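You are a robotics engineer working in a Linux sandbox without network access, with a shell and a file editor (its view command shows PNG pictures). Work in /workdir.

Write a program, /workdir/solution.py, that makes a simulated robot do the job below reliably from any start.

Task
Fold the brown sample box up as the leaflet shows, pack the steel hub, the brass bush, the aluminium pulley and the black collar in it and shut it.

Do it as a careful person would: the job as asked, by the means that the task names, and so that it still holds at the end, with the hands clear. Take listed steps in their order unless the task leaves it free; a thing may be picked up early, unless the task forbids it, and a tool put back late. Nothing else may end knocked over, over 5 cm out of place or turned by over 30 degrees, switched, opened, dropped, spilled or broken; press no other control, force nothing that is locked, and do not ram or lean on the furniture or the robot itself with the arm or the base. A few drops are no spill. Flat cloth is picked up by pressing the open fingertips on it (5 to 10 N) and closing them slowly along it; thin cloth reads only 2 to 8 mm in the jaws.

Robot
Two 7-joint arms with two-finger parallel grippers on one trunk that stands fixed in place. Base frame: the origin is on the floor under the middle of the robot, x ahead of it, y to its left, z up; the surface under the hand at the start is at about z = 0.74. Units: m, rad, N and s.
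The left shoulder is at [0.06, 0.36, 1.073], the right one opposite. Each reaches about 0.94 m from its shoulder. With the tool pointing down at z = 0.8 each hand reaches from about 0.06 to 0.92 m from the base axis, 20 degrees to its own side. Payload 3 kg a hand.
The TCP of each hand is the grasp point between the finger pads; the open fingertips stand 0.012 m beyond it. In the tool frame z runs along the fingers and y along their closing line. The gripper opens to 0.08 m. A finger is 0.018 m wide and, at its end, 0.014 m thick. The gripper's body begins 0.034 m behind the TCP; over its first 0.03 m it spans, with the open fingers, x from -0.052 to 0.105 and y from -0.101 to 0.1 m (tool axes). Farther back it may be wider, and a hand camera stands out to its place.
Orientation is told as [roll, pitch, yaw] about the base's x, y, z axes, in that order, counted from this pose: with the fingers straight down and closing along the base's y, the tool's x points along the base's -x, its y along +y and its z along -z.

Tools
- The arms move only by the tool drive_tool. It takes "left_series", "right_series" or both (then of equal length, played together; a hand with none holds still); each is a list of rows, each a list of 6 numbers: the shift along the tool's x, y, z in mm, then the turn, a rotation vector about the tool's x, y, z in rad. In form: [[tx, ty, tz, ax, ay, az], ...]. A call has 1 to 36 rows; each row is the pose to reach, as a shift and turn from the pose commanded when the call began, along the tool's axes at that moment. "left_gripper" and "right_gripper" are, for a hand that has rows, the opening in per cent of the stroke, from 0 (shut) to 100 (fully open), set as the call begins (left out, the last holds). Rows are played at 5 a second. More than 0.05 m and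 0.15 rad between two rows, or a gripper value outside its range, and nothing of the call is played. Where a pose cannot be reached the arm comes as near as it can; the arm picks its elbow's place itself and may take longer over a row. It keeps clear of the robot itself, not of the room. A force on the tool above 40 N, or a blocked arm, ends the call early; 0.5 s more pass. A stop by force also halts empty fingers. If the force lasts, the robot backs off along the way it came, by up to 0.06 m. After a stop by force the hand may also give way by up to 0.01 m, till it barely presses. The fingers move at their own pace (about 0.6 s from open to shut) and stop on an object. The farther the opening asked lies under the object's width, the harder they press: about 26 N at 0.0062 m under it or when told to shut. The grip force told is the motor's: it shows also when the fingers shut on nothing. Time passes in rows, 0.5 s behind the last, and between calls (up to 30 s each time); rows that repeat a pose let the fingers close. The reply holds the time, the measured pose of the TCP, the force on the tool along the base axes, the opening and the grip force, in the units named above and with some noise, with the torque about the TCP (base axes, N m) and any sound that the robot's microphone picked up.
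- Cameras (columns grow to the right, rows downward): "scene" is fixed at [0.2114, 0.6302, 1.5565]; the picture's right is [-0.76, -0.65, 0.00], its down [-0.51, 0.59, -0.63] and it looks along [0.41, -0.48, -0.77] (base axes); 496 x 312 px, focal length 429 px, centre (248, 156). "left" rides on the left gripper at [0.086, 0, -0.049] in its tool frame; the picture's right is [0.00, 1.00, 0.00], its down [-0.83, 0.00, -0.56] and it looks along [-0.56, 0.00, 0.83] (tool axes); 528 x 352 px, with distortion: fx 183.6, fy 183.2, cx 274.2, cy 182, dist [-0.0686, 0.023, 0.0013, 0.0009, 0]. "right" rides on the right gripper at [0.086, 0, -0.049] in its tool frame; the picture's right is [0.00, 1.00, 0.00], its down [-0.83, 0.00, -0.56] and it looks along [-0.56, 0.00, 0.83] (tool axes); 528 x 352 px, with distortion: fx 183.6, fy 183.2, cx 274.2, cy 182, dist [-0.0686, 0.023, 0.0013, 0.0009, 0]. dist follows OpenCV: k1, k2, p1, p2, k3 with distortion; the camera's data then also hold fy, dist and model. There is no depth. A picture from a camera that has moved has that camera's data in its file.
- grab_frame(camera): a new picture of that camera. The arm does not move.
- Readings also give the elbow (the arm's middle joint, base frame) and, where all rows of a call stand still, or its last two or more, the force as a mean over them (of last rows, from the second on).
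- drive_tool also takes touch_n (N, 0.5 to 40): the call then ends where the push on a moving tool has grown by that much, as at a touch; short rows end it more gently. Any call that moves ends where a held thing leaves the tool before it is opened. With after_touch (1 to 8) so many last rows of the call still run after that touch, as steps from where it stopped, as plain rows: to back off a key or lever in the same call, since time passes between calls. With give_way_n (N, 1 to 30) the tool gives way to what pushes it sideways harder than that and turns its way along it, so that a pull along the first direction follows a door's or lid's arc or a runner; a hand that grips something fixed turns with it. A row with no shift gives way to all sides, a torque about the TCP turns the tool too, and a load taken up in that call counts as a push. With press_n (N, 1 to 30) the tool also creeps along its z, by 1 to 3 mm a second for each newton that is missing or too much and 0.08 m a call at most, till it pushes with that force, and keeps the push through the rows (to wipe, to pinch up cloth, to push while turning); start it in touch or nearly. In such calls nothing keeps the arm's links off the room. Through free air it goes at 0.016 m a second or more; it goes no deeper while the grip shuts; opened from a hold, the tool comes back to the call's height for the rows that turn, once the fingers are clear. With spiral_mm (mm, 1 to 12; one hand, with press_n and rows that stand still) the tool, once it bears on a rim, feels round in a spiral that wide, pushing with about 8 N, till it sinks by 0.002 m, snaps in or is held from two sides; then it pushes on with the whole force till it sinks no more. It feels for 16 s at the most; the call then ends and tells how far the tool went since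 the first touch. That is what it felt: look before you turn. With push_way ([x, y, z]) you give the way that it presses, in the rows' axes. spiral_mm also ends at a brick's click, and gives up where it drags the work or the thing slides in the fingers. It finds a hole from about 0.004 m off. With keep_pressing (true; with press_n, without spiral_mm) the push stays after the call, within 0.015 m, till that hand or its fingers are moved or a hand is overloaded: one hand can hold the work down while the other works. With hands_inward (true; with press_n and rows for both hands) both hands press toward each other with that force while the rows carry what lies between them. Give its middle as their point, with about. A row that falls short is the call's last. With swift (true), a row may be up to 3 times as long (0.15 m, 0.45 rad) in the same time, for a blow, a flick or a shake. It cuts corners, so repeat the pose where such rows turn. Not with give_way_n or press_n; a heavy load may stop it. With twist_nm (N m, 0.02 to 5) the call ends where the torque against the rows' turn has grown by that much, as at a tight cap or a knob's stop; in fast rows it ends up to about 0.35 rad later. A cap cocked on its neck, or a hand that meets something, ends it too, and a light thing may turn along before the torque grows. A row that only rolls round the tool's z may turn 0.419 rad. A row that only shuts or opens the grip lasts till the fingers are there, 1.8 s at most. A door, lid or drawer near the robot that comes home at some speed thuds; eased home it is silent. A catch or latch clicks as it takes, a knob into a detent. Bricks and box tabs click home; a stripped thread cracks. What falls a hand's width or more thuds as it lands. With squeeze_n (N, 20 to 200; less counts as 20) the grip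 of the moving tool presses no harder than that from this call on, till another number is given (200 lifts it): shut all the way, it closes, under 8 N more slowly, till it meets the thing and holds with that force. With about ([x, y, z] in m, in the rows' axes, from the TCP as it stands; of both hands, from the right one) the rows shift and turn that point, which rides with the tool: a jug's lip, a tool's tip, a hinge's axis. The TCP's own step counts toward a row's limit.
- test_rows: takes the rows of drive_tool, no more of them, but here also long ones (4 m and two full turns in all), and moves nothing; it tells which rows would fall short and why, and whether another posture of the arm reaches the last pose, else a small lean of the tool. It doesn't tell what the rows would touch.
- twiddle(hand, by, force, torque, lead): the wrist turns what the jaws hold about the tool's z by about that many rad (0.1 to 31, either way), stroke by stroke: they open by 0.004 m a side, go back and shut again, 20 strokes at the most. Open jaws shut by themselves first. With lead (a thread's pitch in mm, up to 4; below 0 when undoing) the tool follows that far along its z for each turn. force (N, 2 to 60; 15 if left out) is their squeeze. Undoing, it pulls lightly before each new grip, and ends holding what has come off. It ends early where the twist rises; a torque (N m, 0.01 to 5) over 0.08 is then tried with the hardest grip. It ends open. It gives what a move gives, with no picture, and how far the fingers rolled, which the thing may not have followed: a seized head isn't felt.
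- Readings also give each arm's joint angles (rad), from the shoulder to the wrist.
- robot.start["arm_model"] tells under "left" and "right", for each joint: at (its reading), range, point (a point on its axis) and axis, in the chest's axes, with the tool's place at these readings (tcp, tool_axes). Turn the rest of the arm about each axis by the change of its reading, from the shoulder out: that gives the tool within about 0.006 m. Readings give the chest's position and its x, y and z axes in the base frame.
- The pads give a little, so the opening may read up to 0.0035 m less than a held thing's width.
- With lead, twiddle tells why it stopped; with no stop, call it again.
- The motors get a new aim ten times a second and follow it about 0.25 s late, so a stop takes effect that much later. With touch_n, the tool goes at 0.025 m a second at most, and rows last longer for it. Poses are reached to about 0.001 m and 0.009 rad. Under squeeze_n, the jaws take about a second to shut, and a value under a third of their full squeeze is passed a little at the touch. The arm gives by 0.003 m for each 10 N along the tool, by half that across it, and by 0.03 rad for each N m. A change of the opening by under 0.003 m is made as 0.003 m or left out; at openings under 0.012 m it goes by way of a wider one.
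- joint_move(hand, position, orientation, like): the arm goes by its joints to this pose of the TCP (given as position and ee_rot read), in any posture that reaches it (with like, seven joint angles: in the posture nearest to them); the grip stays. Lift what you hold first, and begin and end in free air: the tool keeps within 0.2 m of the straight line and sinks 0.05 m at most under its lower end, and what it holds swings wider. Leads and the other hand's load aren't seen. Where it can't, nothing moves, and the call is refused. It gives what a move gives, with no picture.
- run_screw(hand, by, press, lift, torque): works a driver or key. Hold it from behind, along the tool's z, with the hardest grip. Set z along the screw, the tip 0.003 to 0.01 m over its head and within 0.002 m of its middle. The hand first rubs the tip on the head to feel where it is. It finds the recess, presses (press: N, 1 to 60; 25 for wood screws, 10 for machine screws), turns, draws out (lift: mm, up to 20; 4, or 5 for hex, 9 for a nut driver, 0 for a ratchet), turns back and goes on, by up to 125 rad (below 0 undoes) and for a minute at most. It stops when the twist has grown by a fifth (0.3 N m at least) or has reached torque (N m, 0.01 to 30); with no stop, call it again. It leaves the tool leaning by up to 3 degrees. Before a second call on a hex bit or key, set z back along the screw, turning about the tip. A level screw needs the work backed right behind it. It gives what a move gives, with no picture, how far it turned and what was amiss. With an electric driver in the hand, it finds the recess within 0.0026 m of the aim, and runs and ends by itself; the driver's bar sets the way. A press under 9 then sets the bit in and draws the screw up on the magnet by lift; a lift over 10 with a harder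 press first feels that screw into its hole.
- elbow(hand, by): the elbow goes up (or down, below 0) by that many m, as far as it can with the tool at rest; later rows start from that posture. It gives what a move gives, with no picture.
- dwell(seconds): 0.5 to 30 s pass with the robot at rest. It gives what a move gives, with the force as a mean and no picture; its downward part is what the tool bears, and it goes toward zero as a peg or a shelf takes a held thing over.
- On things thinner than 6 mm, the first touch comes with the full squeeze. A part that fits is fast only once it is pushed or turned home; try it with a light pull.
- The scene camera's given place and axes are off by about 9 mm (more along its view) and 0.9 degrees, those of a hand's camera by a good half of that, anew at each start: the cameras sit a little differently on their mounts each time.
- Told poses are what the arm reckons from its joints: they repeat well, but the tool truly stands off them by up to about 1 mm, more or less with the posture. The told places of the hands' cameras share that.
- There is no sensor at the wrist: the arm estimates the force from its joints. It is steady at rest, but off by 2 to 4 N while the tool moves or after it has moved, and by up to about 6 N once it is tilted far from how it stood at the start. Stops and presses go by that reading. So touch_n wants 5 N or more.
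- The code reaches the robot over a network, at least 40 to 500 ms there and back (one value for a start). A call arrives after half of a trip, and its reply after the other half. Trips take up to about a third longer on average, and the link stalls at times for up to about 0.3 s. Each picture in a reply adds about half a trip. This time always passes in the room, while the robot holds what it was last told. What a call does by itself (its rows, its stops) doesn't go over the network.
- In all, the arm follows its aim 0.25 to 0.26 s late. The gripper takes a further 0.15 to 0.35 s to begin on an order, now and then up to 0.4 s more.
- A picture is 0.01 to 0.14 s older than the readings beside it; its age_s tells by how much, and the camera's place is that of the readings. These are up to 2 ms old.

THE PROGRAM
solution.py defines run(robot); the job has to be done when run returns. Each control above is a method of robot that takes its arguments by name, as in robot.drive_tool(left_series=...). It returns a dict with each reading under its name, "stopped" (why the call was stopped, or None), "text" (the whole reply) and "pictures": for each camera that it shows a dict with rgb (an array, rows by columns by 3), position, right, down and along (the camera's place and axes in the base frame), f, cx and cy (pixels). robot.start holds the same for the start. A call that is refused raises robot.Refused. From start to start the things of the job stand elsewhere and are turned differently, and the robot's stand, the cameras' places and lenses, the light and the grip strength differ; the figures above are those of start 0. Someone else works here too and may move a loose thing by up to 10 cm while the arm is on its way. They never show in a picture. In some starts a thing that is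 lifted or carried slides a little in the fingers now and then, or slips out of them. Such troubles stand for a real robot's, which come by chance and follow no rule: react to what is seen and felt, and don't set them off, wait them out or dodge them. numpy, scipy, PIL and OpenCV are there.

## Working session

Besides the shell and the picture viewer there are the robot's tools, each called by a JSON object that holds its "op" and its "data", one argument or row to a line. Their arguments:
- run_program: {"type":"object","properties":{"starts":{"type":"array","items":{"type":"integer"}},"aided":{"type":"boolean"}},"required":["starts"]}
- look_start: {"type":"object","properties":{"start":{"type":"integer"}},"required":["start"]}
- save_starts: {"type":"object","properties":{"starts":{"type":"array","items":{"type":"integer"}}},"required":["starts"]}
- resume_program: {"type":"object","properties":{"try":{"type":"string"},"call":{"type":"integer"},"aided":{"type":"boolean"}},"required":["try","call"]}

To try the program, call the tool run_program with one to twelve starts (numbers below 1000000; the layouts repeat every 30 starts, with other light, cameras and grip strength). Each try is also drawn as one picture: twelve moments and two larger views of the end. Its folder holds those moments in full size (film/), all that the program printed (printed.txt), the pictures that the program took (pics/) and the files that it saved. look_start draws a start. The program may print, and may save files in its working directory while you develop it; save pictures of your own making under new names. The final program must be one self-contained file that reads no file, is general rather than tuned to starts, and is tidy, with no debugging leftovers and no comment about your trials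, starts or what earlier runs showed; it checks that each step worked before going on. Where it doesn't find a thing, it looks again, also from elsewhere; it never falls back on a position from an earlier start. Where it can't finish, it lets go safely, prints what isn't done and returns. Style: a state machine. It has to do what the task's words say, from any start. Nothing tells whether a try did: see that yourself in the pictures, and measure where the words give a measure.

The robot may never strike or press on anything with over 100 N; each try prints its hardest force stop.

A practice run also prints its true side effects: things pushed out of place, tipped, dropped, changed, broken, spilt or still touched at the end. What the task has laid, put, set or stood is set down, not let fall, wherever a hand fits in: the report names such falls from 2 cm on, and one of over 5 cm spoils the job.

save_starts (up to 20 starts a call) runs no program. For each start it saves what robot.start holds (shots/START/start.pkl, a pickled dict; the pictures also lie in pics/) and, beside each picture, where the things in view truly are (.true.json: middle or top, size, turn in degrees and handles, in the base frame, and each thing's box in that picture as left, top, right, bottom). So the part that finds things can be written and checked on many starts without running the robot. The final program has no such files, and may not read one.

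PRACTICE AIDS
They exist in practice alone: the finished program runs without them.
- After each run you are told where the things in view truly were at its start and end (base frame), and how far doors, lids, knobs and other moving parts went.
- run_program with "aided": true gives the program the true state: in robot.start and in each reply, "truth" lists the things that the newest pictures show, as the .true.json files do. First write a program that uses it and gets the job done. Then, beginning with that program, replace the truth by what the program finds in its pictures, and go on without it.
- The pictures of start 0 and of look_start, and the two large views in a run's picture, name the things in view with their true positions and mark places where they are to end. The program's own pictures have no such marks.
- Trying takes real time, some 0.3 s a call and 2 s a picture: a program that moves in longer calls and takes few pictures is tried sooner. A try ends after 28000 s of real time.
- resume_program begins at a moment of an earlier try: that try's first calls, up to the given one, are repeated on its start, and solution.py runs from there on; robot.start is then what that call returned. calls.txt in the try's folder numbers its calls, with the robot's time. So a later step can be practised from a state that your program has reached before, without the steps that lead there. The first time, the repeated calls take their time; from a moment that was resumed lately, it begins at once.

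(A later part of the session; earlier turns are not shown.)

```bash
cd /workdir && cat src/a_geometry.py src/b_box.py src/c_vision.py
```

```text
"""Folds the sample box, packs the four turned parts in it and shuts it.

Lengths are in mm, angles in degrees and forces in N. The table frame is the base frame
raised to the table top. The box frame lies under the middle of the box's base, with x
toward its right side and y toward its lid. The job itself is the state machine `Job`.
"""
import re
from contextlib import suppress

import cv2
import numpy as np
from scipy.optimize import least_squares
from scipy.spatial.transform import Rotation

HANDS = ('left', 'right')
OTHER = {'left': 'right', 'right': 'left'}
SHOULDER = {'left': np.array([60.0, 360.0]), 'right': np.array([60.0, -360.0])}
TABLE_TOP = np.array([0.0, 0.0, 740.0])
X, Y, Z = np.eye(3)
TABLE = np.eye(4)


class Setback(Exception):
    """A step did not go as planned; it may be tried again after a fresh look."""


class Missing(Setback):
    """A close look shows no part where one was seen from afar."""


# ---------------------------------------------------------------- geometry

def sin(angle):
    return np.sin(np.radians(angle))


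def cos(angle):
    return np.cos(np.radians(angle))


def unit(angle):
    return np.array([cos(angle), sin(angle)])


def bearing(vector):
    return np.degrees(np.arctan2(vector[1], vector[0]))


def spin(axis, angle):
    """Rotation matrix about a unit axis."""
    cross = np.array([[0, -axis[2], axis[1]], [axis[2], 0, -axis[0]], [-axis[1], axis[0], 0]])
    return np.eye(3) + sin(angle) * cross + (1 - cos(angle)) * cross @ cross


def frame(rotation=np.eye(3), origin=(0, 0, 0)):
    matrix = np.eye(4)
    matrix[:3, :3], matrix[:3, 3] = rotation, origin
    return matrix


def flat(x, y, yaw=0.0):
    """A frame that lies on the table."""
    return frame(spin(Z, yaw), (x, y, 0))


def pivot(point, axis, angle):
    """The motion that turns space about an axis through a point."""
    rotation = spin(axis, angle)
    return frame(rotation, point - rotation @ point)


def carry(matrix, points):
    """Applies a frame to points in space, or to points on the table."""
    points = np.asarray(points, float)
    size = points.shape[-1]
    return points @ matrix[:size, :size].T + matrix[:size, 3]


def apart(first, second):
    """Distance and angle between two poses."""
    turn = Rotation.from_matrix(first[:3, :3].T @ second[:3, :3]).magnitude()
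    return np.linalg.norm(first[:3, 3] - second[:3, 3]), np.degrees(turn)


def between(first, second, share):
    turn = Rotation.from_matrix(first[:3, :3].T @ second[:3, :3]).as_rotvec()
    return frame(first[:3, :3] @ Rotation.from_rotvec(share * turn).as_matrix(),
                 first[:3, 3] + share * (second[:3, 3] - first[:3, 3]))


# ---------------------------------------------------------------- the box

CARD = 3.0                       # thickness; the creases lie half way through it
HALF_X, HALF_Y = 86.5, 76.6      # the creases round the base
WALL, WALL_TOP, INNER = 48.1, 6.7, 47.7
SIDE, WING, FLAP, LID = 48.5, 38.8, 38.8, 143.0
EAR_Y, WING_X = 73.2, 82.2
LID_Y = HALF_Y + WALL
FLAP_Y = LID_Y + LID
INNER_Y = LID_Y + WALL_TOP


def mirrored(half):
    """A whole outline from its right half."""
    return half + [(-x, y) for x, y in reversed(half)]


def panel_table():
    """name: (parent, a point of the crease, bearing from it across the panel, outline when flat)"""
    panels = {
        'base': (None, (0, 0), 0, mirrored([(HALF_X, -HALF_Y), (HALF_X, HALF_Y)])),
        'front': ('base', (0, -HALF_Y), -90, mirrored([(86.5, -LID_Y), (86.5, -HALF_Y)])),
        'top': ('front', (0, -LID_Y), -90, mirrored([(83.7, -INNER_Y), (84, -LID_Y)])),
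        'inner': ('top', (0, -INNER_Y), -90, mirrored([(81.3, -177.7), (83.7, -INNER_Y)])),
        'back': ('base', (0, HALF_Y), 90, mirrored([(86.5, HALF_Y), (86.5, LID_Y)])),
        'lid': ('back', (0, LID_Y), 90, mirrored([(WING_X, LID_Y), (WING_X, FLAP_Y)])),
        'flap': ('lid', (0, FLAP_Y), 90, mirrored([(77.5, FLAP_Y), (65.5, 306.8)])),
    }
    paired = {
        'side': ('base', (HALF_X, 0), 0, [(HALF_X, -EAR_Y), (134.7, -EAR_Y), (134.7, EAR_Y), (HALF_X, EAR_Y)]),
        'front ear': ('side', (0, -EAR_Y), -90, [(90, -133), (122.5, -133), (132.7, -113.5), (132.7, -EAR_Y), (90, -EAR_Y)]),
        'back ear': ('side', (0, EAR_Y), 90, [(90, EAR_Y), (132.7, EAR_Y), (132.7, 109), (122.5, 129.2), (90, 129.2)]),
        'wing': ('lid', (WING_X, 0), 0, [(WING_X, 130.5), (93, 134), (104, 144), (114, 158), (121.7, 173),
                                         (121.7, 244.5), (WING_X, 261)]),
    }
    for hand, sign in zip(HANDS, (-1, 1)):
        for name, (parent, (x, y), across, outline) in paired.items():
            panels[f'{hand} {name}'] = (f'{hand} {parent}' if parent in paired else parent, (sign * x, y),
                                        across if sign > 0 else 180 - across,
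                                        [(sign * u, v) for u, v in outline[::sign]])
    return panels


PANELS = panel_table()
POSE = ('x', 'y', 'yaw')
CREASES = tuple(PANELS)[1:]


def new_box(x, y, yaw):
    """A box is a dict of its pose and of the angle of each crease, 0 when flat."""
    return dict(zip(POSE, (x, y, yaw)), **dict.fromkeys(CREASES, 0.0))


def box_frame(box):
    return flat(box['x'], box['y'], box['yaw'])


def panel_frames(box):
    """For each panel the frame that takes its flat outline to where it is now."""
    frames = {'base': box_frame(box)}
    for name in CREASES:
        parent, crease, across, _ = PANELS[name]
        frames[name] = frames[parent] @ pivot(np.array([*crease, CARD / 2]),
                                              (sin(across), -cos(across), 0), box[name])
    return np.array(list(frames.values()))


def edge_samples(spacing=7.0):
    """Points along the upper and lower rims of all panels: (panel number, point, direction)."""
    samples = []
    for number, (*_, outline) in enumerate(PANELS.values()):
        for start, end in zip(np.array(outline), np.roll(outline, -1, axis=0)):
            length = np.linalg.norm(end - start)
            count = max(1, int(length / spacing))
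            samples += [(number, (*(start + (k + 0.5) / count * (end - start)), z), (*(end - start) / length, 0))
                        for k in range(count) for z in (0, CARD)]
    return map(np.array, zip(*samples))


def half_spaces(outline):
    """A panel as rows (normal, offset): inside it, normal . point + offset <= 0."""
    corners = np.array(outline)
    normals = (np.roll(corners, -1, axis=0) - corners)[:, ::-1] * (1, -1)
    rows = [(*normal, 0, -normal @ corner) for normal, corner in zip(normals, corners)]
    return np.array(rows + [(0, 0, -1, 0), (0, 0, 1, -CARD)])


EDGE_PANEL, EDGE_POINT, EDGE_WAY = edge_samples()
SOLIDS = [half_spaces(outline) for *_, outline in PANELS.values()]
CORNERS = [np.array([(x, y, z) for x, y in outline for z in (0, CARD)]) for *_, outline in PANELS.values()]


def edge_points(frames, chosen=slice(None)):
    own = frames[EDGE_PANEL[chosen]]
    return np.einsum('nij,nj->ni', own[:, :3, :3], EDGE_POINT[chosen]) + own[:, :3, 3]


def first_hit(frames, eye, points):
    """How far behind each point the ray from the eye through it first meets card (inf: never)."""
    reach = np.linalg.norm(points - eye, axis=1)
    ways = (points - eye) / reach[:, None]
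    nearest = np.full(len(points), np.inf)
    for matrix, solid in zip(frames, SOLIDS):
        planes = solid @ np.linalg.inv(matrix)
        rate = ways @ planes[:, :3].T + 1e-12
        crossing = -(planes[:, :3] @ eye + planes[:, 3]) / rate
        enter = np.where(rate < 0, crossing, 0).max(axis=1)
        leave = np.where(rate > 0, crossing, np.inf).min(axis=1)
        nearest = np.where(enter < leave, np.minimum(nearest, enter), nearest)
    return nearest - reach


# ---------------------------------------------------------------- seeing the box

CARD_TINT, TABLE_TINT = 0.12, -0.05   # (red - blue) / (red + blue): over this card, under that table


class Camera:
    """What is learnt about a hand's camera: its colour balance and how it sits on its mount."""

    def __init__(self):
        self.balance = None
        self.mount = np.zeros(6)


class View:
    """One picture, freed of its distortion and colour cast."""

    def __init__(self, camera, picture):
        self.camera = camera
        self.told = frame(np.column_stack([picture[axis] for axis in ('right', 'down', 'along')]),
                          1000 * np.array(picture['position']) - TABLE_TOP)
        self.focal = np.array([picture['f'], picture['fy']])
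        self.centre = np.array([picture['cx'], picture['cy']]) - 0.5
        lens = np.array([[self.focal[0], 0, self.centre[0]], [0, self.focal[1], self.centre[1]], [0, 0, 1]])
        rgb = cv2.undistort(picture['rgb'].astype(np.float32), lens, np.array(picture['dist'], float)) + 2
        if camera.balance is None:
            camera.balance = self.finger_colour(rgb)
        self.rgb = cv2.GaussianBlur(rgb / camera.balance, (0, 0), 0.6)
        red, blue = self.rgb[..., 0], self.rgb[..., 2]
        self.tint = (red - blue) / (red + blue)
        self.shade = np.log(self.rgb.mean(axis=2))
        smooth = cv2.GaussianBlur(self.tint, (0, 0), 1.0)
        self.evidence = (smooth > CARD_TINT).astype(np.float32) - (smooth < TABLE_TINT)

    def finger_colour(self, rgb):
        """The colour of the grey links of the open fingers, which serves as white."""
        patches = []
        for side in (-1, 1):
            u, v = (self.centre + self.focal * (0.80 * side, 0.75)).astype(int)
            patches.append(rgb[v - 10:v + 10, u - 10:u + 10].reshape(-1, 3))
        pixels = np.concatenate(patches)
        return np.median(pixels / pixels.mean(axis=1, keepdims=True), axis=0).astype(np.float32)

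    def place(self, mount=None):
        mount = self.camera.mount if mount is None else mount
        return self.told @ frame(Rotation.from_rotvec(mount[3:], degrees=True).as_matrix(), mount[:3])

    def project(self, points, mount=None):
        place = self.place(mount)
        local = (points - place[:3, 3]) @ place[:3, :3]
        return local[..., :2] / np.maximum(local[..., 2:], 5.0) * self.focal + self.centre

    def holds(self, pixels, border=0):
        limit = np.array(self.tint.shape[::-1]) - 1 - border
        return ((pixels >= border) & (pixels <= limit)).all(axis=-1)


def sample(image, pixels):
    return cv2.remap(image, pixels.astype(np.float32), None, cv2.INTER_LINEAR, borderMode=cv2.BORDER_REPLICATE)


def silhouette(view, box):
    mask = np.zeros(view.tint.shape, np.uint8)
    corners = [carry(matrix, points) for matrix, points in zip(panel_frames(box), CORNERS)]
    pixels = np.round(8 * view.project(np.concatenate(corners))).astype(np.int32)
    for panel in np.split(pixels, np.cumsum([len(points) for points in corners])[:-1]):
        cv2.fillConvexPoly(mask, cv2.convexHull(panel), 1, shift=3)
    return mask


def overlap(views, box):
    """Card pixels less table pixels that the box would cover."""
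    return sum(float(view.evidence[silhouette(view, box) > 0].sum()) for view in views)


def climb(score, values, keys, steps):
    """Pattern search: changes one value at a time while the score grows."""
    best = score(values)
    for step in steps:
        improved = True
        while improved:
            improved = False
            for key in keys:
                for sign in (1, -1):
                    trial = {**values, key: values[key] + sign * step * (0.4 if key == 'yaw' else 1)}
                    result = score(trial)
                    if result > best:
                        best, values, improved = result, trial, True
                        break
    return values, best


def contours(view, box):
    """The rim samples that bound the box in a view.

    Gives their numbers, pixels and outward normals, and whether the table lies behind them.
    """
    frames = panel_frames(box)
    eye = view.place()[:3, 3]
    points = edge_points(frames)
    ways = np.einsum('nij,nj->ni', frames[EDGE_PANEL, :3, :3], EDGE_WAY)
    aside = np.cross(points - eye, ways)
    aside /= np.linalg.norm(aside, axis=1, keepdims=True)
    behind = [first_hit(frames, eye, points + sign * 0.25 * aside) for sign in (1, -1)]
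    aside[behind[1] > behind[0]] *= -1
    pixels = view.project(points)
    chosen = np.flatnonzero((np.maximum(*behind) > 7) & (np.abs(np.minimum(*behind)) < 4) & view.holds(pixels, 6))
    points, pixels, aside = points[chosen], pixels[chosen], aside[chosen]
    normals = (view.project(points + ways[chosen]) - pixels)[:, ::-1] * (1, -1)
    normals *= np.sign(((view.project(points + aside) - pixels) * normals).sum(axis=1, keepdims=True))
    normals /= np.linalg.norm(normals, axis=1, keepdims=True) + 1e-9
    pixel_size = np.linalg.norm(points - eye, axis=1, keepdims=True) / view.focal[0]
    free = np.isinf(first_hit(frames, eye, points + 3 * pixel_size * aside)) & np.isinf(np.maximum(*behind)[chosen])
    return chosen, pixels, normals, free


def border_offsets(view, pixels, normals, reach):
    """How far along each normal card gives way to table; nan where it doesn't."""
    offsets = np.arange(-reach - 2.5, reach + 2.6, 0.5)
    tints = sample(view.tint, pixels[:, None] + offsets[:, None] * normals[:, None])
    inside, outside = tints[:, :-10], tints[:, 10:]
    contrast = np.where((inside > CARD_TINT) & (outside < TABLE_TINT), tints[:, 3:-7] - tints[:, 7:-3], 0)
    rows, best = np.arange(len(pixels)), contrast.argmax(axis=1)
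    window = tints[rows[:, None], best[:, None] + np.arange(11)]
    share = np.clip((window - window[:, -1:]) / (window[:, :1] - window[:, -1:] + 1e-6), 0, 1)
    found = offsets[best] + 0.5 * (share.sum(axis=1) - 0.5) - 0.25
    return np.where(contrast[rows, best] > 0.05, found, np.nan)


def matches(view, box, reach):
    """The rim samples whose edge was found: (numbers, found pixels, normals), and how many were sought."""
    chosen, pixels, normals, free = contours(view, box)
    chosen, pixels, normals = chosen[free], pixels[free], normals[free]
    if not len(chosen):
        return (chosen, pixels, normals), 0
    offsets = border_offsets(view, pixels, normals, reach)
    good = np.isfinite(offsets)
    return (chosen[good], (pixels + offsets[:, None] * normals)[good], normals[good]), len(chosen)


def refine(views, box, keys, cameras=(), reaches=(7, 3, 2)):
    """Fits the named values, and the mounts of the given cameras, to the edges in the views.

    Gives the box and the share of its outline that lies on an edge.
    """
    spread = np.array([50.0] * len(keys) + [4, 4, 4, 0.5, 0.5, 0.5] * len(cameras))
    prior = np.array([box[key] for key in keys] + [0.0] * 6 * len(cameras))
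    values = np.concatenate([prior[:len(keys)]] + [camera.mount for camera in cameras])

    def misses(trial, found):
        frames = panel_frames({**box, **dict(zip(keys, trial))})
        mounts = dict(zip(cameras, trial[len(keys):].reshape(-1, 6)))
        return np.concatenate([
            ((view.project(edge_points(frames, chosen), mounts.get(view.camera)) - pixels) * normals).sum(axis=1)
            for view, (chosen, pixels, normals) in zip(views, found)])

    for reach in reaches:
        found, sought = zip(*(matches(view, box, reach) for view in views))
        values = least_squares(lambda trial: np.append(misses(trial, found), 2 * (trial - prior) / spread), values,
                               loss='soft_l1', f_scale=reach / 5, max_nfev=15).x
        box = {**box, **dict(zip(keys, values))}
        for camera, mount in zip(cameras, values[len(keys):].reshape(-1, 6)):
            camera.mount = mount
    return box, (np.abs(misses(values, found)) < 1.5).sum() / max(sum(sought), 50)


def search(views, box):
    """A box of this shape, wherever it lies."""
    def score(trial):
        return overlap(views, trial)

    guesses = [climb(score, {**box, 'x': 520, 'y': y, 'yaw': yaw}, POSE, (40, 20))
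               for y in (-150, 50, 300) for yaw in range(0, 360, 60)]
    return climb(score, max(guesses, key=lambda guess: guess[1])[0], POSE, (10, 5, 2.5))[0]


def locate(views, expected, creases=()):
    """The box near where it is expected, with the angles of the named creases measured anew."""
    def score(trial):
        return overlap(views, trial) - sum(abs(trial[name] - expected[name]) for name in creases)

    box = expected
    for _ in range(2):
        box, _ = climb(score, box, POSE, (16, 8, 4, 2))
        for name in creases:
            box = max(({**box, name: angle} for angle in (box[name], *range(0, 115, 6))), key=score)
    return refine(views, box, POSE + tuple(creases))
```

```bash
cd /workdir && cat src/d_bench.py src/e_arms.py
```

```text
# ---------------------------------------------------------------- seeing the table and the parts

CELL = 4.0
GRID_ORIGIN = np.array([100.0, -760.0])
GRID = GRID_ORIGIN + CELL * np.moveaxis(np.indices((270, 430)), 0, -1)

# name: (radius, height of the outer rim, radius of the bore, height)
PARTS = {
    'steel hub': (24, 7, 5.5, 20),
    'aluminium pulley': (24, 20, 4, 20),
    'black collar': (20, 17, 10, 17),
    'brass bush': (16, 21, 9, 21),
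}
TOPPLED_RADIUS = 20                              # of a part that has come to lie on its side


def disc(radius):
    return cv2.getStructuringElement(cv2.MORPH_ELLIPSE, (2 * radius + 1,) * 2)


def distance_to(mask):
    return CELL * np.minimum(cv2.distanceTransform((~mask).astype(np.uint8), cv2.DIST_L2, 5), 500)


def look_up(grid_map, points):
    cells = np.round((np.asarray(points) - GRID_ORIGIN) / CELL).astype(int)
    cells = np.clip(cells, 0, np.array(grid_map.shape) - 1)
    return grid_map[cells[..., 0], cells[..., 1]]


def covered(outlines):
    """The grid cells within the convex hull of each of the outlines."""
    mask = np.zeros(GRID.shape[:2], np.uint8)
    for outline in outlines:
        cells = np.round((outline - GRID_ORIGIN) / CELL).astype(np.int32)
        cv2.fillConvexPoly(mask, cv2.convexHull(np.ascontiguousarray(cells[:, ::-1])), 1)
    return mask > 0


def top_view(view, box, height):
    """A view laid on the grid: its tint, its shade, and where it shows something other than the box."""
    pixels = view.project(np.dstack([GRID, np.full(GRID.shape[:2], height)]))
    hidden = sample(cv2.dilate(silhouette(view, box), disc(3)), pixels) > 0
    above_fingers = pixels[..., 1] < view.centre[1] + 0.3 * view.focal[1]
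    return sample(view.tint, pixels), sample(view.shade, pixels), view.holds(pixels, 2) & above_fingers & ~hidden


class Bench:
    """Where the table top ends and what stands on it for good."""

    def __init__(self, views, box):
        blue = np.zeros(GRID.shape[:2], bool)
        for view in views:
            tint, _, shown = top_view(view, box, 0.0)
            blue |= shown & (cv2.GaussianBlur(tint, (0, 0), 1.5) < TABLE_TINT)
        from_blank = distance_to(covered([edge_points(panel_frames(box))[:, :2]]))
        plain = cv2.morphologyEx(blue.astype(np.uint8), cv2.MORPH_OPEN, disc(4)) > 0
        _, labels = cv2.connectedComponents((plain | (from_blank < 25)).astype(np.uint8))
        plain &= labels == labels.flat[from_blank.argmin()]
        if plain.sum() * CELL ** 2 < 400 ** 2:
            raise Setback('the table was not found')
        top = covered([GRID[plain]])
        rear = (GRID[..., 0] > GRID[top][:, 0].min() + 250) & top.any(axis=0)
        other = (rear & ~blue & (from_blank >= 12)).astype(np.uint8)
        standing = other & cv2.dilate(cv2.morphologyEx(other, cv2.MORPH_OPEN, disc(14)), disc(6)) > 0
        self.margins = distance_to(~top) - distance_to(top)
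        self.rooms = distance_to(standing) - distance_to(~standing)

    def margin(self, points):
        """How far points lie within the table's edge."""
        return look_up(self.margins, points)

    def room(self, points, height=0.0):
        """How far points at a height lie from the leaflet, which leans away from the robot."""
        return look_up(self.rooms, points - np.multiply.outer(height, (0.45, 0)))


def spot_parts(views, box, bench):
    """Rough places of the small things that lie on the table."""
    strange, weight = np.zeros((2, *GRID.shape[:2]), np.float32)
    for view in views:
        tint, shade, shown = top_view(view, box, 12.0)
        shown &= (bench.margins > 8) & (bench.rooms > 25) & (np.linalg.norm(GRID - SHOULDER['right'], axis=-1) < 930)
        plain = (shown & (tint < TABLE_TINT)).astype(np.float32)
        usual_tint, usual_shade = (cv2.GaussianBlur(image * plain, (0, 0), 12) /
                                   (cv2.GaussianBlur(plain, (0, 0), 12) + 1e-6) for image in (tint, shade))
        unusual = np.clip((tint - usual_tint) / 0.12 + np.abs(shade - usual_shade) / 0.9, -0.3, 1)
        share = shown / (100 + np.linalg.norm(GRID - view.told[:2, 3], axis=-1)) ** 4
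        strange += share * unusual
        weight += share
    strange = cv2.GaussianBlur(strange / (weight + 1e-20), (0, 0), 2.5)
    places = []
    while strange.max() > 0.72:
        places.append(GRID[np.unravel_index(strange.argmax(), strange.shape)])
        strange[np.linalg.norm(GRID - places[-1], axis=-1) < 38] = 0
    return places


def ring_contrast(view, centres, radius, height):
    """How plainly an edge shows along a level circle round each centre, from its faintest place to its plainest."""
    circle = unit(np.arange(0, 360, 20)).T
    levels = []
    for size in (radius - 2, radius + 2):
        points = centres[:, None] + size * circle
        pixels = view.project(np.dstack([points, np.full(points.shape[:2], height)]))
        levels.append(np.array([sample(view.shade, pixels), 4 * sample(view.tint, pixels)]))
    return np.sort(np.tanh(np.abs(levels[1] - levels[0]).sum(axis=0)), axis=1)


def likeness(view, name, centres, floor):
    """How well a rim and a bore, both visible all round each of these centres, show the named part."""
    radius, rim, bore, height = PARTS[name]
    return (ring_contrast(view, centres, radius, floor + rim)[:, :9].mean(axis=1)
            * ring_contrast(view, centres, bore, floor + height)[:, :12].mean(axis=1))


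def lattice(reach, step):
    offsets = np.arange(-reach, reach + 0.1, step)
    return np.stack(np.meshgrid(offsets, offsets), axis=-1).reshape(-1, 2)


def fit_part(view, centres, floor=0.0, names=tuple(PARTS)):
    """The part that best fits near one of these centres: (name, centre), or None."""
    found = []
    for name in names:
        near = centres[likeness(view, name, centres, floor).argmax()] + lattice(2, 0.4)
        scores = likeness(view, name, near, floor)
        found.append((scores.max(), name, near[scores.argmax()]))
    score, name, centre = max(found, key=lambda entry: entry[0])
    return (name, centre) if score > 0.2 else None


def toppled_inside(view, base, others):
    """The place in the box frame of something that differs from the card and is none of the others, or None."""
    places = lattice(84, 2.0)
    places = places[np.abs(places[:, 1]) < 68]
    points = carry(base, np.column_stack([places, np.full(len(places), CARD + 15)]))
    tint = sample(view.tint, view.project(points[None]))[0]
    odd = np.abs(tint - np.median(tint)) > 0.13
    for radius, place in others:
        odd &= np.linalg.norm(places - place, axis=1) > radius + 9
    places = places[odd]
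    patches = [places[np.linalg.norm(places - place, axis=1) < 22] for place in places]
    patch = max(patches, key=len, default=())
    return patch.mean(axis=0) if len(patch) > 110 else None


def parts_inside(view, base):
    """The parts on the floor of the box, as (radius, place in the box frame)."""
    centres, names, found = lattice(68, 2.0), list(PARTS), []
    centres = centres[np.abs(centres[:, 1]) < 58]
    while names and (part := fit_part(view, carry(base, centres), CARD, names)):
        radius, place = PARTS[part[0]][0], carry(np.linalg.inv(base), part[1])
        names.remove(part[0])
        found.append((radius, place))
        centres = centres[np.linalg.norm(centres - place, axis=1) > radius + 12]
    while len(found) < len(PARTS) and (place := toppled_inside(view, base, found)) is not None:
        found.append((TOPPLED_RADIUS, place))
    return found


# ---------------------------------------------------------------- the arms

REACH = (290.0, 775.0)                           # of a wrist from its shoulder, seen from above
BLIND = {'left': -71.0, 'right': 88.0}           # the bearing that a hand's camera cannot be turned through
DOWN = np.diag([-1.0, 1.0, -1.0])
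TIP, CAMERA_EDGE, BACK_EDGE = (0, 0, 12), (9, 0, 12), (-9, 0, 12)      # points of the fingertips
HAND_OUTLINE = np.array([(105, 0), (32, 100), (-32, 100), (-52, 0), (-32, -100), (32, -100),
                         (0, 50), (0, -50), (55, 0)])
FAST, BRISK, WARY, SLOW, CREEP = 40.0, 12.0, 5.0, 2.0, 0.5              # mm a row
STROKE = 80.0
LOST = 'the held thing left the tool'


def attitude(azimuth, lean_x=0.0, lean_y=0.0):
    """Fingers down, the camera toward the azimuth, and the wrist leaning toward +x and +y."""
    lean = np.hypot(lean_x, lean_y) + 1e-12
    return spin((-lean_y / lean, lean_x / lean, 0), lean) @ spin(Z, azimuth - 180) @ DOWN


def heading(pose):
    """The azimuth and the leans that `attitude` takes."""
    up = -pose[:3, 2]
    lean = np.degrees(np.arccos(np.clip(up[2], -1, 1))) * up[:2] / (np.linalg.norm(up[:2]) + 1e-12)
    return np.array([bearing(attitude(0) @ attitude(0, *lean).T @ pose[:3, 0]), *lean])


def tool(base, rotation, place, point=TIP):
    """The pose of the TCP that puts a point of the fingers at a place in a frame."""
    return base @ frame(rotation, np.array(place, float) - rotation @ point)


def reach_margin(hand, points):
    distance = np.linalg.norm(points - SHOULDER[hand], axis=-1)
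    return np.minimum(distance - REACH[0], REACH[1] - distance)


def turn_margin(hand, azimuth):
    return np.abs((np.asarray(azimuth) - BLIND[hand] + 180) % 360 - 180)


class Arms:
    """Moves the hands through poses given in the table frame."""

    def __init__(self, robot):
        self.robot = robot
        self.reading = robot.start
        self.aim = {hand: self.pose(hand) for hand in HANDS}
        self.postures = {}
        self.clicks = 0
        self.carrying = False

    def pose(self, hand):
        return frame(Rotation.from_euler('xyz', self.reading[f'{hand}_ee_rot']).as_matrix() @ DOWN,
                     1000 * np.array(self.reading[f'{hand}_position']) - TABLE_TOP)

    def force(self, hand):
        return np.array(self.reading[f'{hand}_contact_force'])

    def width(self, hand):
        return 1000 * self.reading[f'{hand}_width']

    def grip_force(self, hand):
        return self.reading[f'{hand}_finger_force']

    def note(self, reading):
        self.reading = reading
        self.clicks += sum(line.count('click') for line in reading['text'].splitlines() if 'heard' in line)

    def wait(self, seconds):
        self.note(self.robot.dwell(seconds=seconds))

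    def rows(self, paths, step, turn):
        """Cuts the hands' paths into equally many steps."""
        count = max(len(path) for path in paths.values())
        paths = {hand: [self.aim[hand], *path] + path[-1:] * (count - len(path)) for hand, path in paths.items()}
        poses = {hand: [] for hand in paths}
        for leg in range(count):
            sizes = np.array([apart(*path[leg:leg + 2]) for path in paths.values()]) / (step, turn)
            steps = max(1, int(np.ceil(sizes.max() - 1e-6)))
            for hand, path in paths.items():
                poses[hand] += [between(*path[leg:leg + 2], (k + 1) / steps) for k in range(steps)]
        return poses

    def play(self, paths, step=FAST, turn=7.0, jaws=None, rest=0, **options):
        """Drives along paths; gives the reason if the robot stopped early."""
        poses = self.rows({hand: path if isinstance(path, list) else [path] for hand, path in paths.items()},
                          step, turn)
        poses = {hand: path + path[-1:] * rest for hand, path in poses.items()}
        options.update({f'{hand}_gripper': 100 * width / STROKE for hand, width in (jaws or {}).items()})
        count, done, alarms = len(next(iter(poses.values()))), 0, 0
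        while done < count:
            stopped = self.drive({hand: path[done:done + 36] for hand, path in poses.items()}, options)
            if not stopped:
                done += 36
            elif LOST in stopped and not self.carrying and alarms < 6:
                # Card that gives way between the jaws feels like a lost load.
                row = re.search(r'row (\d+)', stopped)
                done, alarms = done + (int(row[1]) - 1 if row else 0), alarms + 1
            else:
                return stopped
        return None

    def drive(self, poses, options):
        """Makes one call of the robot; gives the reason if it ended early."""
        series = {}
        for hand, path in poses.items():
            shifts = np.linalg.inv(self.aim[hand]) @ np.array(path)
            series[f'{hand}_series'] = np.hstack(
                [shifts[:, :3, 3], Rotation.from_matrix(shifts[:, :3, :3]).as_rotvec()]).tolist()
        try:
            self.note(self.robot.drive_tool(**series, **options))
        except self.robot.Refused as refusal:
            raise Setback(f'a move was refused: {refusal}') from None
        self.aim.update({hand: path[-1] for hand, path in poses.items()})
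        stopped = self.reading['stopped'] or next(
            (f'the {hand} hand fell short' for hand in poses if self.strayed(hand)), None)
        if stopped:
            self.aim.update({hand: self.pose(hand) for hand in poses})
        return stopped

    def strayed(self, hand):
        """Whether a hand stands farther from its aim than its load explains."""
        distance, angle = apart(self.aim[hand], self.pose(hand))
        load = np.linalg.norm(self.force(hand))
        return distance > 6 + 0.7 * load or angle > 4 + 0.3 * load

    def move(self, paths, *speeds, **options):
        stopped = self.play(paths, *speeds, **options)
        if stopped:
            raise Setback(stopped)

    def fly(self, goals, jaws=None):
        """Goes through free air, turning each hand the way round that its wrist allows."""
        for _ in range(4):
            paths = {}
            for hand, goal in goals.items():
                start, end = heading(self.aim[hand]), heading(goal)
                for angles in (start, end):
                    angles[0] = (angles[0] - BLIND[hand]) % 360 + BLIND[hand]
                legs = 1 + int(abs(end[0] - start[0]) / 40)
                paths[hand] = [frame(attitude(*(start + share * (end - start))),
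                                     between(self.aim[hand], goal, share)[:3, 3])
                               for share in np.arange(1, legs + 1) / legs]
            self.play(paths, jaws=jaws, rest=1)
            if self.reading['stopped']:
                raise Setback(self.reading['stopped'])
            for hand in goals:
                self.raise_elbow(hand)
            goals = {hand: goal for hand, goal in goals.items()
                     if (np.array(apart(goal, self.pose(hand))) > (2.5, 1.2)).any()}
            if not goals:
                return
            self.aim.update({hand: self.pose(hand) for hand in goals})
        raise Setback(f'the {" and ".join(goals)} hand could not get to its place')

    def raise_elbow(self, hand):
        """Brings an elbow that has swung aside back over the line from its shoulder to its wrist."""
        wrist = carry(self.pose(hand), (0, 0, -210))[:2] - SHOULDER[hand]
        elbow = 1000 * np.array(self.reading[f'{hand}_elbow'][:2]) - SHOULDER[hand]
        if abs(elbow @ unit(bearing(wrist) + 90)) > 110:
            try:
                self.note(self.robot.elbow(hand=hand, by=0.2))
            except self.robot.Refused as refusal:
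                print(f'The {hand} elbow stays where it is: {refusal}')

    def untwist(self, hand):
        """Gives an arm back the posture in which it first came to this pose, if its joints have wandered."""
        angles = self.reading[f'{hand}_joint angles']
        usual = self.postures.setdefault(hand, angles)
        if np.abs(np.subtract(angles, usual)).max() > 0.3:
            try:
                self.note(self.robot.joint_move(hand=hand, position=self.reading[f'{hand}_position'],
                                                orientation=self.reading[f'{hand}_ee_rot'], like=usual))
            except self.robot.Refused as refusal:
                print(f'The {hand} arm keeps its posture: {refusal}')
            self.aim[hand] = self.pose(hand)

    def is_twisted(self):
        """Whether an elbow has swung out so far that the arms may get in each other's way."""
        return any(abs(self.reading[f'{hand}_joint angles'][2]) > 0.9 for hand in HANDS)

    def grip(self, hand, width, **options):
        self.move({hand: self.aim[hand]}, jaws={hand: width}, rest=5, **options)

    def rise(self, height, hands=HANDS, step=FAST):
        """Takes hands straight up, if they are lower than this."""
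        paths = {hand: frame(origin=(0, 0, height - self.aim[hand][2, 3])) @ self.aim[hand]
                 for hand in hands if self.aim[hand][2, 3] < height - 1}
        if paths and self.play(paths, step) and self.reading['stopped']:
            raise Setback(self.reading['stopped'])

    def press(self, hand, pose_at, surface, newtons):
        """Comes down on a surface of about that height and loads it; gives the height aimed at."""
        self.move({hand: pose_at(surface + 4.5)}, WARY)
        height = surface - 1.5
        self.move({hand: pose_at(height)}, CREEP)
        for _ in range(4):
            lacking = newtons - self.force(hand)[2]
            if lacking < 2:
                return height
            height -= min(lacking / 3.2, 5)
            self.move({hand: pose_at(height)}, SLOW if lacking < newtons - 4 else CREEP)
        if self.force(hand)[2] < newtons / 2:
            raise Setback('the hand found nothing to press on')
        return height

    def strain(self, goals, gives):
        """Reaches goals against a load by adding to them what the arms give; updates `gives`."""
        for _ in range(2):
            self.move({hand: frame(origin=gives[hand]) @ goal for hand, goal in goals.items()}, 1.0)
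            for hand in goals:
                give = self.aim[hand][:3, 3] - self.pose(hand)[:3, 3]
                gives[hand] = give * min(1, 8 / (np.linalg.norm(give) + 1e-9))
```

```bash
cd /workdir && cat src/h_job.py
```

```text
# ---------------------------------------------------------------- the job

class Job:
    """A state machine. Each state is a method that checks its own work and gives the next state."""

    TRIES = 5
    SURVEY_PLACES = {'left': (410, 260, 450), 'right': (410, -200, 450)}
    STEPS = {
        'survey': 'finding the blank',
        'lay_blank': 'laying the blank ready',
        'fold_sides': 'folding the sides up',
        'fold_ears': 'turning the ears in',
        'fold_front': 'folding the front wall up',
        'lock_front': 'locking the inner wall',
        'fold_wings': 'folding the wings',
        'fold_flap': 'folding the flap',
        'fold_back': 'folding the back wall up',
        'pack': 'packing the parts',
        'shut': 'shutting the lid',
    }

    def __init__(self, robot):
        self.robot = robot
        self.arms = Arms(robot)
        self.folder = Folder(self.arms)
        self.cameras = {hand: Camera() for hand in HANDS}
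        self.box = self.bench = None
        self.places = {}         # the pose of the box for each stage

    def run(self, state='survey'):
        setbacks = dict.fromkeys(self.STEPS, 0)
        while state:
            try:
                state = getattr(self, state)()
            except (Setback, self.robot.Refused) as setback:
                print(f'Setback while {self.STEPS[state]}: {setback}')
                setbacks[state] += 1
                self.withdraw()
                if setbacks[state] >= self.TRIES:
                    undone = list(self.STEPS.values())[list(self.STEPS).index(state):]
                    print('Not done:', ', '.join(undone))
                    return
        print('The box is folded, packed and shut.')

    def withdraw(self):
        """Sets down what is held and backs the hands out along their fingers, one that bears on the box last."""
        arms = self.arms
        try:
            if arms.carrying and arms.width('right') > 20:
                lowered = frame(origin=(0, 0, 15 - arms.aim['right'][2, 3])) @ arms.aim['right']
                arms.play({'right': lowered}, SLOW, touch_n=8)
            arms.carrying = False
            for hand in sorted(HANDS, key=lambda hand: arms.force(hand)[2]):
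                if arms.aim[hand][2, 3] < 200:
                    if arms.width(hand) > 2:
                        arms.play({hand: arms.aim[hand]}, jaws={hand: np.clip(arms.width(hand) + 8, 48, STROKE)}, rest=3)
                    arms.play({hand: arms.aim[hand] @ frame(origin=(0, 0, -70))}, 8.0)
            arms.play({hand: frame(origin=(0, side * 70, 60)) @ arms.aim[hand]
                       for hand, side in zip(HANDS, (1, -1))}, 20.0)
        except Setback as setback:
            print(f'The hands stay where they are: {setback}')

    # ---- looking

    @property
    def base(self):
        return box_frame(self.box)

    def view(self, hand):
        return View(self.cameras[hand], self.robot.grab_frame(camera=hand)['pictures'][hand])

    def views_from(self, poses):
        self.arms.fly(poses, jaws=dict.fromkeys(poses, STROKE))
        return [self.view(hand) for hand in poses]

    def views_from_above(self):
        self.arms.rise(160)
        self.arms.fly({hand: tool(TABLE, attitude(180), place) for hand, place in self.SURVEY_PLACES.items()},
                      jaws=dict.fromkeys(HANDS, STROKE))
        for hand in HANDS:
            self.arms.untwist(hand)
        return [self.view(hand) for hand in HANDS]

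    def stand_aside(self, hand):
        self.arms.fly({hand: tool(TABLE, attitude(180), self.SURVEY_PLACES[hand])})

    def measure(self, views, guesses, creases):
        """Takes over the best of the boxes that the guesses lead to; gives how well it fits."""
        self.box, fit = max((locate(views, guess, creases) for guess in guesses),
                            key=lambda found: overlap(views, found[0]))
        return fit

    def look_from_above(self, *creases):
        views, expected = self.views_from_above(), self.box
        if (self.measure(views, [expected], creases) < 0.5
                and self.measure(views, [expected, search(views, expected)], creases) < 0.2):
            self.box = expected
            raise Setback('the box was not seen')
        return views

    def look(self, *creases, shapes=({},)):
        """Measures the box's pose and the named creases, from its ends or, once the lid is up, from its sides."""
        def poses(**stands):
            return {hand: tool(self.base, attitude(azimuth), place) for hand, (azimuth, place) in stands.items()}

        if self.arms.is_twisted():
            self.views_from_above()
        if self.box['back'] < 20:
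            views = self.views_from(poses(left=(90, (0, 260, 170)), right=(-90, (0, -120, 170))))
        else:
            self.arms.rise(190)
            stands = poses(left=(180, (-140, 40, 190)), right=(0, (140, 40, 190)))
            nearest_first = sorted(HANDS, key=lambda hand: apart(self.arms.aim[hand], self.base)[0])
            views = [self.views_from({hand: stands[hand]})[0] for hand in nearest_first]
        if self.measure(views, [{**self.box, **shape} for shape in shapes], creases) < 0.5:
            self.look_from_above(*creases)

    def verify(self, creases, expected, least, most=180):
        """Looks whether creases that were just folded have come to rest where they should."""
        self.box.update(dict.fromkeys(creases, expected))
        self.look(*creases)
        for name in creases:
            if not least <= self.box[name] <= most:
                raise Setback(f'the {name} stands at {self.box[name]:.0f} degrees')

    def lid_swing(self, *shapes):
        """Looks by how many degrees the lid has swung over; it is shut at 180."""
        self.look('back', 'lid', shapes=shapes or ({},))
        if self.box['lid'] > 60:
            # Only the camera that faces away from the robot is sure to have the table behind the lid's edge.
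            view = self.view('left')
            self.box['lid'] = max(range(40, 93),
                                  key=lambda angle: overlap([view], {**self.box, 'lid': angle}) + 3 * angle)
        return self.box['back'] + self.box['lid']

    def calibrate(self):
        """Finds how the cameras sit on the hands, from views of the flat blank from all round."""
        views = self.views_from_above()
        for hand in HANDS:
            home = self.arms.aim[hand]
            side = 1 if hand == 'left' else -1
            for azimuth, shift, height in ((180, (0, -110), 220), (180, (0, 110), 170), (180 - 90 * side, (0, 0), 200),
                                           (180 - 170 * side, (0, 0), 240)):
                place = carry(self.base, MIDDLE) + (shift[0], side * shift[1]) + 30 * unit(azimuth)
                place[1] = side * max(side * place[1], -90)
                while (self.bench.room(carry(flat(*place, azimuth), HAND_OUTLINE)).min() < 10
                       or np.linalg.norm(place - SHOULDER[hand]) > 700) and place[0] > 380:
                    place[0] -= 10
                views += self.views_from({hand: tool(TABLE, attitude(azimuth), (*place, height))})
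            self.arms.fly({hand: home})
        self.box, _ = locate(views[:2], self.box)
        self.box, fit = refine(views, self.box, POSE, list(self.cameras.values()), (10, 6, 3, 2))
        if fit < 0.6:
            raise Setback('the views of the blank do not agree')

    # ---- moving things about

    def take(self, place, others):
        """Picks up the part that lies near a place with the right hand; gives its radius and the hand's lean."""
        for _ in range(5):
            lean = grasp_lean(place)
            rotation = grasp_attitude(place, lean, others, self.box, self.bench)
            if self.box['back'] > 20:
                self.arms.rise(150, ['right'])
                self.arms.fly({'right': round_part(TABLE, rotation, place)(150)})
            view, = self.views_from({'right': round_part(TABLE, rotation, place)(90)})
            radius, widths, found = self.size_up(view, place)
            moved, place = np.linalg.norm(found - place), found
            if moved < 8 and self.grasp(widths, round_part(TABLE, rotation, place)):
                return radius, lean
        raise Setback('a part could not be gripped')

    def size_up(self, view, place):
        """The part near a place: its radius, the least and greatest opening that a sound grip reads, its centre."""
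        upright = fit_part(view, place + lattice(36, 2))
        if upright:
            radius = PARTS[upright[0]][0]
            return radius, (2 * radius - 4.5, 2 * radius + 1.5), upright[1]
        for spot in spot_parts([view], self.box, self.bench):
            if np.linalg.norm(spot - place) < 30:
                return TOPPLED_RADIUS, (14, 50), spot
        raise Missing('the part is not where it was seen')

    def grasp(self, widths, pose_at):
        """Closes the right hand on a part and lifts it a little; if that fails, leaves it and gives False."""
        arms, (least, most) = self.arms, widths
        arms.move({'right': pose_at(60)}, jaws={'right': most + 16.5})
        arms.move({'right': pose_at(11)}, WARY)
        if arms.force('right')[2] < 10:
            arms.move({'right': pose_at(self.folder.level['right'] + 3.5)}, SLOW)
            arms.grip('right', 0, squeeze_n=40)
            if least < arms.width('right') < most:
                arms.carrying = True
                arms.move({'right': pose_at(16)}, 3.0)
                return True
            arms.grip('right', most + 16.5)
        arms.move({'right': pose_at(60)}, WARY)
        return False

    def put(self, pose_at, floor):
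        """Sets the held part down on a floor of that height; one that has slid in the jaws lands early."""
        arms, height = self.arms, floor + self.folder.level['right'] + 3
        arms.move({'right': pose_at(height + 15)}, WARY)
        width = arms.width('right')
        arms.play({'right': pose_at(height)}, 0.8, touch_n=8)
        arms.carrying = False
        arms.grip('right', width + 6.5)
        arms.move({'right': pose_at(height + 30)}, WARY)
        arms.rise(110, ['right'])

    def draw_inward(self, place):
        """Draws a part that has fallen against a wall toward the box's middle, with the fingertips on its top."""
        arms, start = self.arms, np.clip(place, (-58, -55), (58, 40))
        end = start + np.clip(place, (-42, -28), (42, 70)) - place

        def at(point, height):
            return tool(self.base, attitude(-90), (*point, height))

        arms.fly({'right': at(start, 70)}, jaws={'right': 0})
        arms.move({'right': at(start, 48)}, WARY)
        if arms.play({'right': at(start, 14)}, 1.0, touch_n=7):
            top = carry(arms.pose('right'), TIP)[2]
            arms.move({'right': [at(start, top - 2), at(end, top - 2)]}, 1.5)
        arms.rise(110, ['right'], BRISK)

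    def busy_map(self, frames=()):
        """The distance from where the box will be worked on, or dragged along these frames."""
        return distance_to(covered([carry(flat(*pose), stage.zone) for stage, pose in self.places.items()]
                                   + [carry(pose, footprint(self.box)) for pose in frames]))

    def park(self, place, others, busy):
        """Moves a part to a free place within easy reach, and gives that place."""
        goal = parking_place(self.bench, busy, others, place)
        _, lean = self.take(place, others)
        at_goal = round_part(TABLE, grasp_attitude(goal, lean, others, self.box, self.bench), goal)
        height = 35 if self.box['front'] < 20 else 70
        self.arms.rise(height + 12, ['right'], BRISK)
        self.arms.fly({'right': at_goal(height)})
        self.put(at_goal, 0.0)
        return goal

    def clear_table(self, frames):
        """Parks the parts that lie in the box's way or almost out of reach."""
        busy, empty = self.busy_map(frames[1:]), []
        for _ in range(6):
            parts = [place for place in spot_parts(self.look_from_above(), self.box, self.bench)
                     if sum(np.linalg.norm(place - other) < 20 for other in empty) < 2]
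            in_the_way = [number for number, place in enumerate(parts)
                          if look_up(busy, place) < 28 or grasp_lean(place)]
            if not in_the_way:
                return
            for number in sorted(in_the_way, key=lambda number: parts[number][1]):
                try:
                    parts[number] = self.park(parts[number], parts[:number] + parts[number + 1:], busy)
                except Missing:
                    empty.append(parts[number])
                    break
        raise Setback('a part keeps lying in the way')

    def find_parts(self):
        """The places of the parts on the table; if none shows from above, both hands look from elsewhere."""
        parts = spot_parts(self.look_from_above(), self.box, self.bench)
        for shift in ((130, 100, -90), (130, -160, -90), (-40, -160, -90)):
            if parts:
                return parts
            parts = spot_parts(self.views_from({hand: tool(TABLE, attitude(180), np.add(place, shift))
                                                for hand, place in self.SURVEY_PLACES.items()}), self.box, self.bench)
        return parts

    def pack_part(self, place, others, inside):
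        """Takes a part from the table into the box; gives its radius and its place there."""
        if grasp_lean(place):
            place = self.park(place, others, self.busy_map())
        radius, _ = self.take(place, others)
        goal = place_inside(radius, inside)

        def in_box(height):
            return tool(self.base, attitude(-90), (*goal, height))

        self.arms.rise(80, ['right'], BRISK)
        beside_lid = carry(np.linalg.inv(self.base), place)[1] - 30
        if beside_lid > 0:
            self.arms.move({'right': frame(origin=-beside_lid * self.base[:3, 1]) @ self.arms.aim['right']})
        self.arms.fly({'right': in_box(68)})
        self.put(in_box, CARD)
        return radius, goal

    def drag(self, frames):
        hand, point, azimuth, frames = choose_drag(self.box, frames, self.bench)

        def on_card(pose, height):
            return tool(pose, attitude(azimuth), (*point, height))

        self.arms.fly({hand: on_card(frames[0], 110)}, jaws={hand: STROKE})
        self.arms.move({hand: on_card(frames[0], 55)}, BRISK)
        height = self.arms.press(hand, lambda z: on_card(frames[0], z), CARD + self.folder.level[hand], 19)
        self.arms.play({hand: [on_card(pose, height) for pose in frames]}, 2.5, 1.5)
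        self.arms.rise(60, [hand], WARY)
        reached = self.arms.aim[hand] @ np.linalg.inv(on_card(TABLE, 48))
        self.box.update(x=reached[0, 3], y=reached[1, 3], yaw=bearing(reached[:, 0]))

    def is_laid(self, stage):
        """Whether the box lies near its place for a stage, with hardly less room than was planned."""
        poses = np.array([[self.box[key] for key in POSE], self.places[stage]])
        distance, angle = apart(*(flat(*pose) @ flat(*stage.centre) for pose in poses))
        slack, planned = stage.slack(self.bench, poses)
        return distance < 20 and angle < 6 and slack > min(12, planned - 8)

    def lay(self, stage):
        """Drags the box to its place for a stage, unless it lies there."""
        for drags in range(10):
            if self.is_laid(stage):
                if drags:
                    self.look()
                return
            self.clear_table(route(self.box, self.places[stage], self.bench))
            self.drag(route(self.box, self.places[stage], self.bench))
            self.look_from_above()
        raise Setback('the box would not slide to its place')

    def get_ready(self, stage, *creases):
        self.look(*creases)
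        self.lay(stage)

    def pair(self, offset, y):
        """For each hand the frame of its crease of a pair, with x across the panel."""
        return {hand: self.base @ flat(sign * offset, y, 90 - 90 * sign) for hand, sign in zip(HANDS, (-1, 1))}

    # ---- the states

    def survey(self):
        views = self.views_from_above()
        self.box = search(views, new_box(0, 0, 0))
        self.bench = Bench(views, self.box)
        self.calibrate()
        self.bench = Bench(views, self.box)
        self.places = {**plan(self.bench, EDGE_STAGE, TRAY_STAGE), **plan(self.bench, WING_STAGE),
                       **plan(self.bench, LID_STAGE)}
        return 'lay_blank'

    def lay_blank(self):
        self.look_from_above()
        self.lay(EDGE_STAGE)
        self.calibrate()
        return 'fold_sides'

    def fold_sides(self):
        self.look('left side', 'right side')
        for hand, sign, stage in zip(HANDS, (-1, 1), (EDGE_STAGE, TRAY_STAGE)):
            side = f'{hand} side'
            if self.box[side] < 12:
                self.lay(stage)
                self.folder.fold_panel(hand, self.pair(HALF_X, 0)[hand], SIDE, 0, None,
                                       self.base, (-sign * 48, sign * 25), 45 + sign * 90, 12)
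                self.verify([side], 22, 12)
        for hand, sign in zip(HANDS, (-1, 1)):
            side = f'{hand} side'
            if self.box[side] < 76:
                self.lay(TRAY_STAGE)
                self.folder.fold_panel(hand, self.pair(HALF_X, 0)[hand], SIDE, self.box[side], 148,
                                       self.base, (0, sign * 150), sign * 90, 0)
                self.verify([side], 86, 76, 100)
        return 'fold_ears'

    def fold_ears(self):
        for end, word in ((-1, 'front'), (1, 'back')):
            names = [f'{hand} {word} ear' for hand in HANDS]
            self.get_ready(TRAY_STAGE, *names)
            ears = [(sign, self.box[f'{hand} side']) for hand, sign in (('right', 1), ('left', -1))
                    if self.box[f'{hand} {word} ear'] < 70]
            if ears:
                self.folder.turn_ears(self.base, end, ears, 142)
                self.verify(names, 85, 70)
                self.box.update(dict.fromkeys(names, 85))
        return 'fold_front'

    def fold_front(self):
        self.get_ready(EDGE_STAGE, 'front', 'top', 'left side', 'right side')
        if self.box['front'] < 18:
            self.folder.set_sides(self.pair(HALF_X, 0))
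            self.folder.raise_front(self.base, self.box)
            self.box.update({'top': 27, 'left side': 84, 'right side': 84})
            self.verify(['front'], 30, 18)
        return 'lock_front'

    def lock_front(self):
        raised, sprung_back = {'front': 30, 'top': 27, 'inner': 0}, {'front': 52, 'top': 36, 'inner': 72}
        locked = {'front': 90, 'top': 80, 'inner': 99, 'left side': 89, 'right side': 89,
                  'left front ear': 90, 'right front ear': 90}
        self.look('front', shapes=(raised, sprung_back))
        if self.box['front'] < 82:
            self.lay(EDGE_STAGE)
            self.folder.roll_front(self.base, self.box)
            self.folder.press_front(self.base)
            self.box.update(locked)
            self.verify(['front'], 90, 82)
        self.box.update(locked)
        return 'fold_wings'

    def fold_wings(self):
        self.get_ready(WING_STAGE, 'left wing', 'right wing')
        for hand, sign in zip(HANDS, (-1, 1)):
            wing = f'{hand} wing'
            if self.box[wing] < 87:
                self.folder.fold_panel(hand, self.pair(WING_X, 207)[hand], WING, self.box[wing], 156,
                                       self.base, (-sign * 52, 207), 90 + 90 * sign, 14)
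                self.verify([wing], 93, 87)
        return 'fold_flap'

    def fold_flap(self):
        self.get_ready(LID_STAGE, 'flap')
        if self.box['flap'] < 48:
            self.folder.fold_panel('left', self.base @ flat(0, FLAP_Y, 90), FLAP, self.box['flap'], 97,
                                   self.base, (0, 150), -90, 0)
            self.verify(['flap'], 58, 48)
        return 'fold_back'

    def fold_back(self):
        self.get_ready(LID_STAGE, 'back')
        if self.box['back'] < 25:
            self.folder.raise_back(self.base)
            self.verify(['back'], 42, 25)
        return 'pack'

    def pack(self):
        for _ in range(8):
            self.look('back')
            self.stand_aside('left')
            view, = self.views_from({'right': tool(self.base, attitude(-90), (0, 20, 130))})
            inside = parts_inside(view, self.base)
            at_wall = [place for radius, place in inside if abs(place[0]) + radius > 76 or place[1] - radius < -64]
            if at_wall:
                self.draw_inward(at_wall[0])
                continue
            if len(inside) == len(PARTS):
                return 'shut'
            parts = self.find_parts()
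            if not parts:
                raise Setback('a part was not found')
            while parts and len(inside) < len(PARTS):
                with suppress(Missing):
                    inside.append(self.pack_part(parts.pop(0), parts, inside))
        raise Setback('not all parts are seen in their places')

    def shut(self):
        if self.lid_swing() < 165:
            self.folder.shut_lid(self.base, self.box)
            if self.lid_swing({'back': 88, 'lid': 90, 'flap': 88}, {'back': 52, 'lid': 55, 'flap': 62}) < 165:
                raise Setback('the lid sprang open')
        self.stand_aside('left')
        self.folder.level_lid(self.base)
        if self.lid_swing() < 176:
            raise Setback('the lid stands proud')
        return None


def run(robot):
    Job(robot).run()
```

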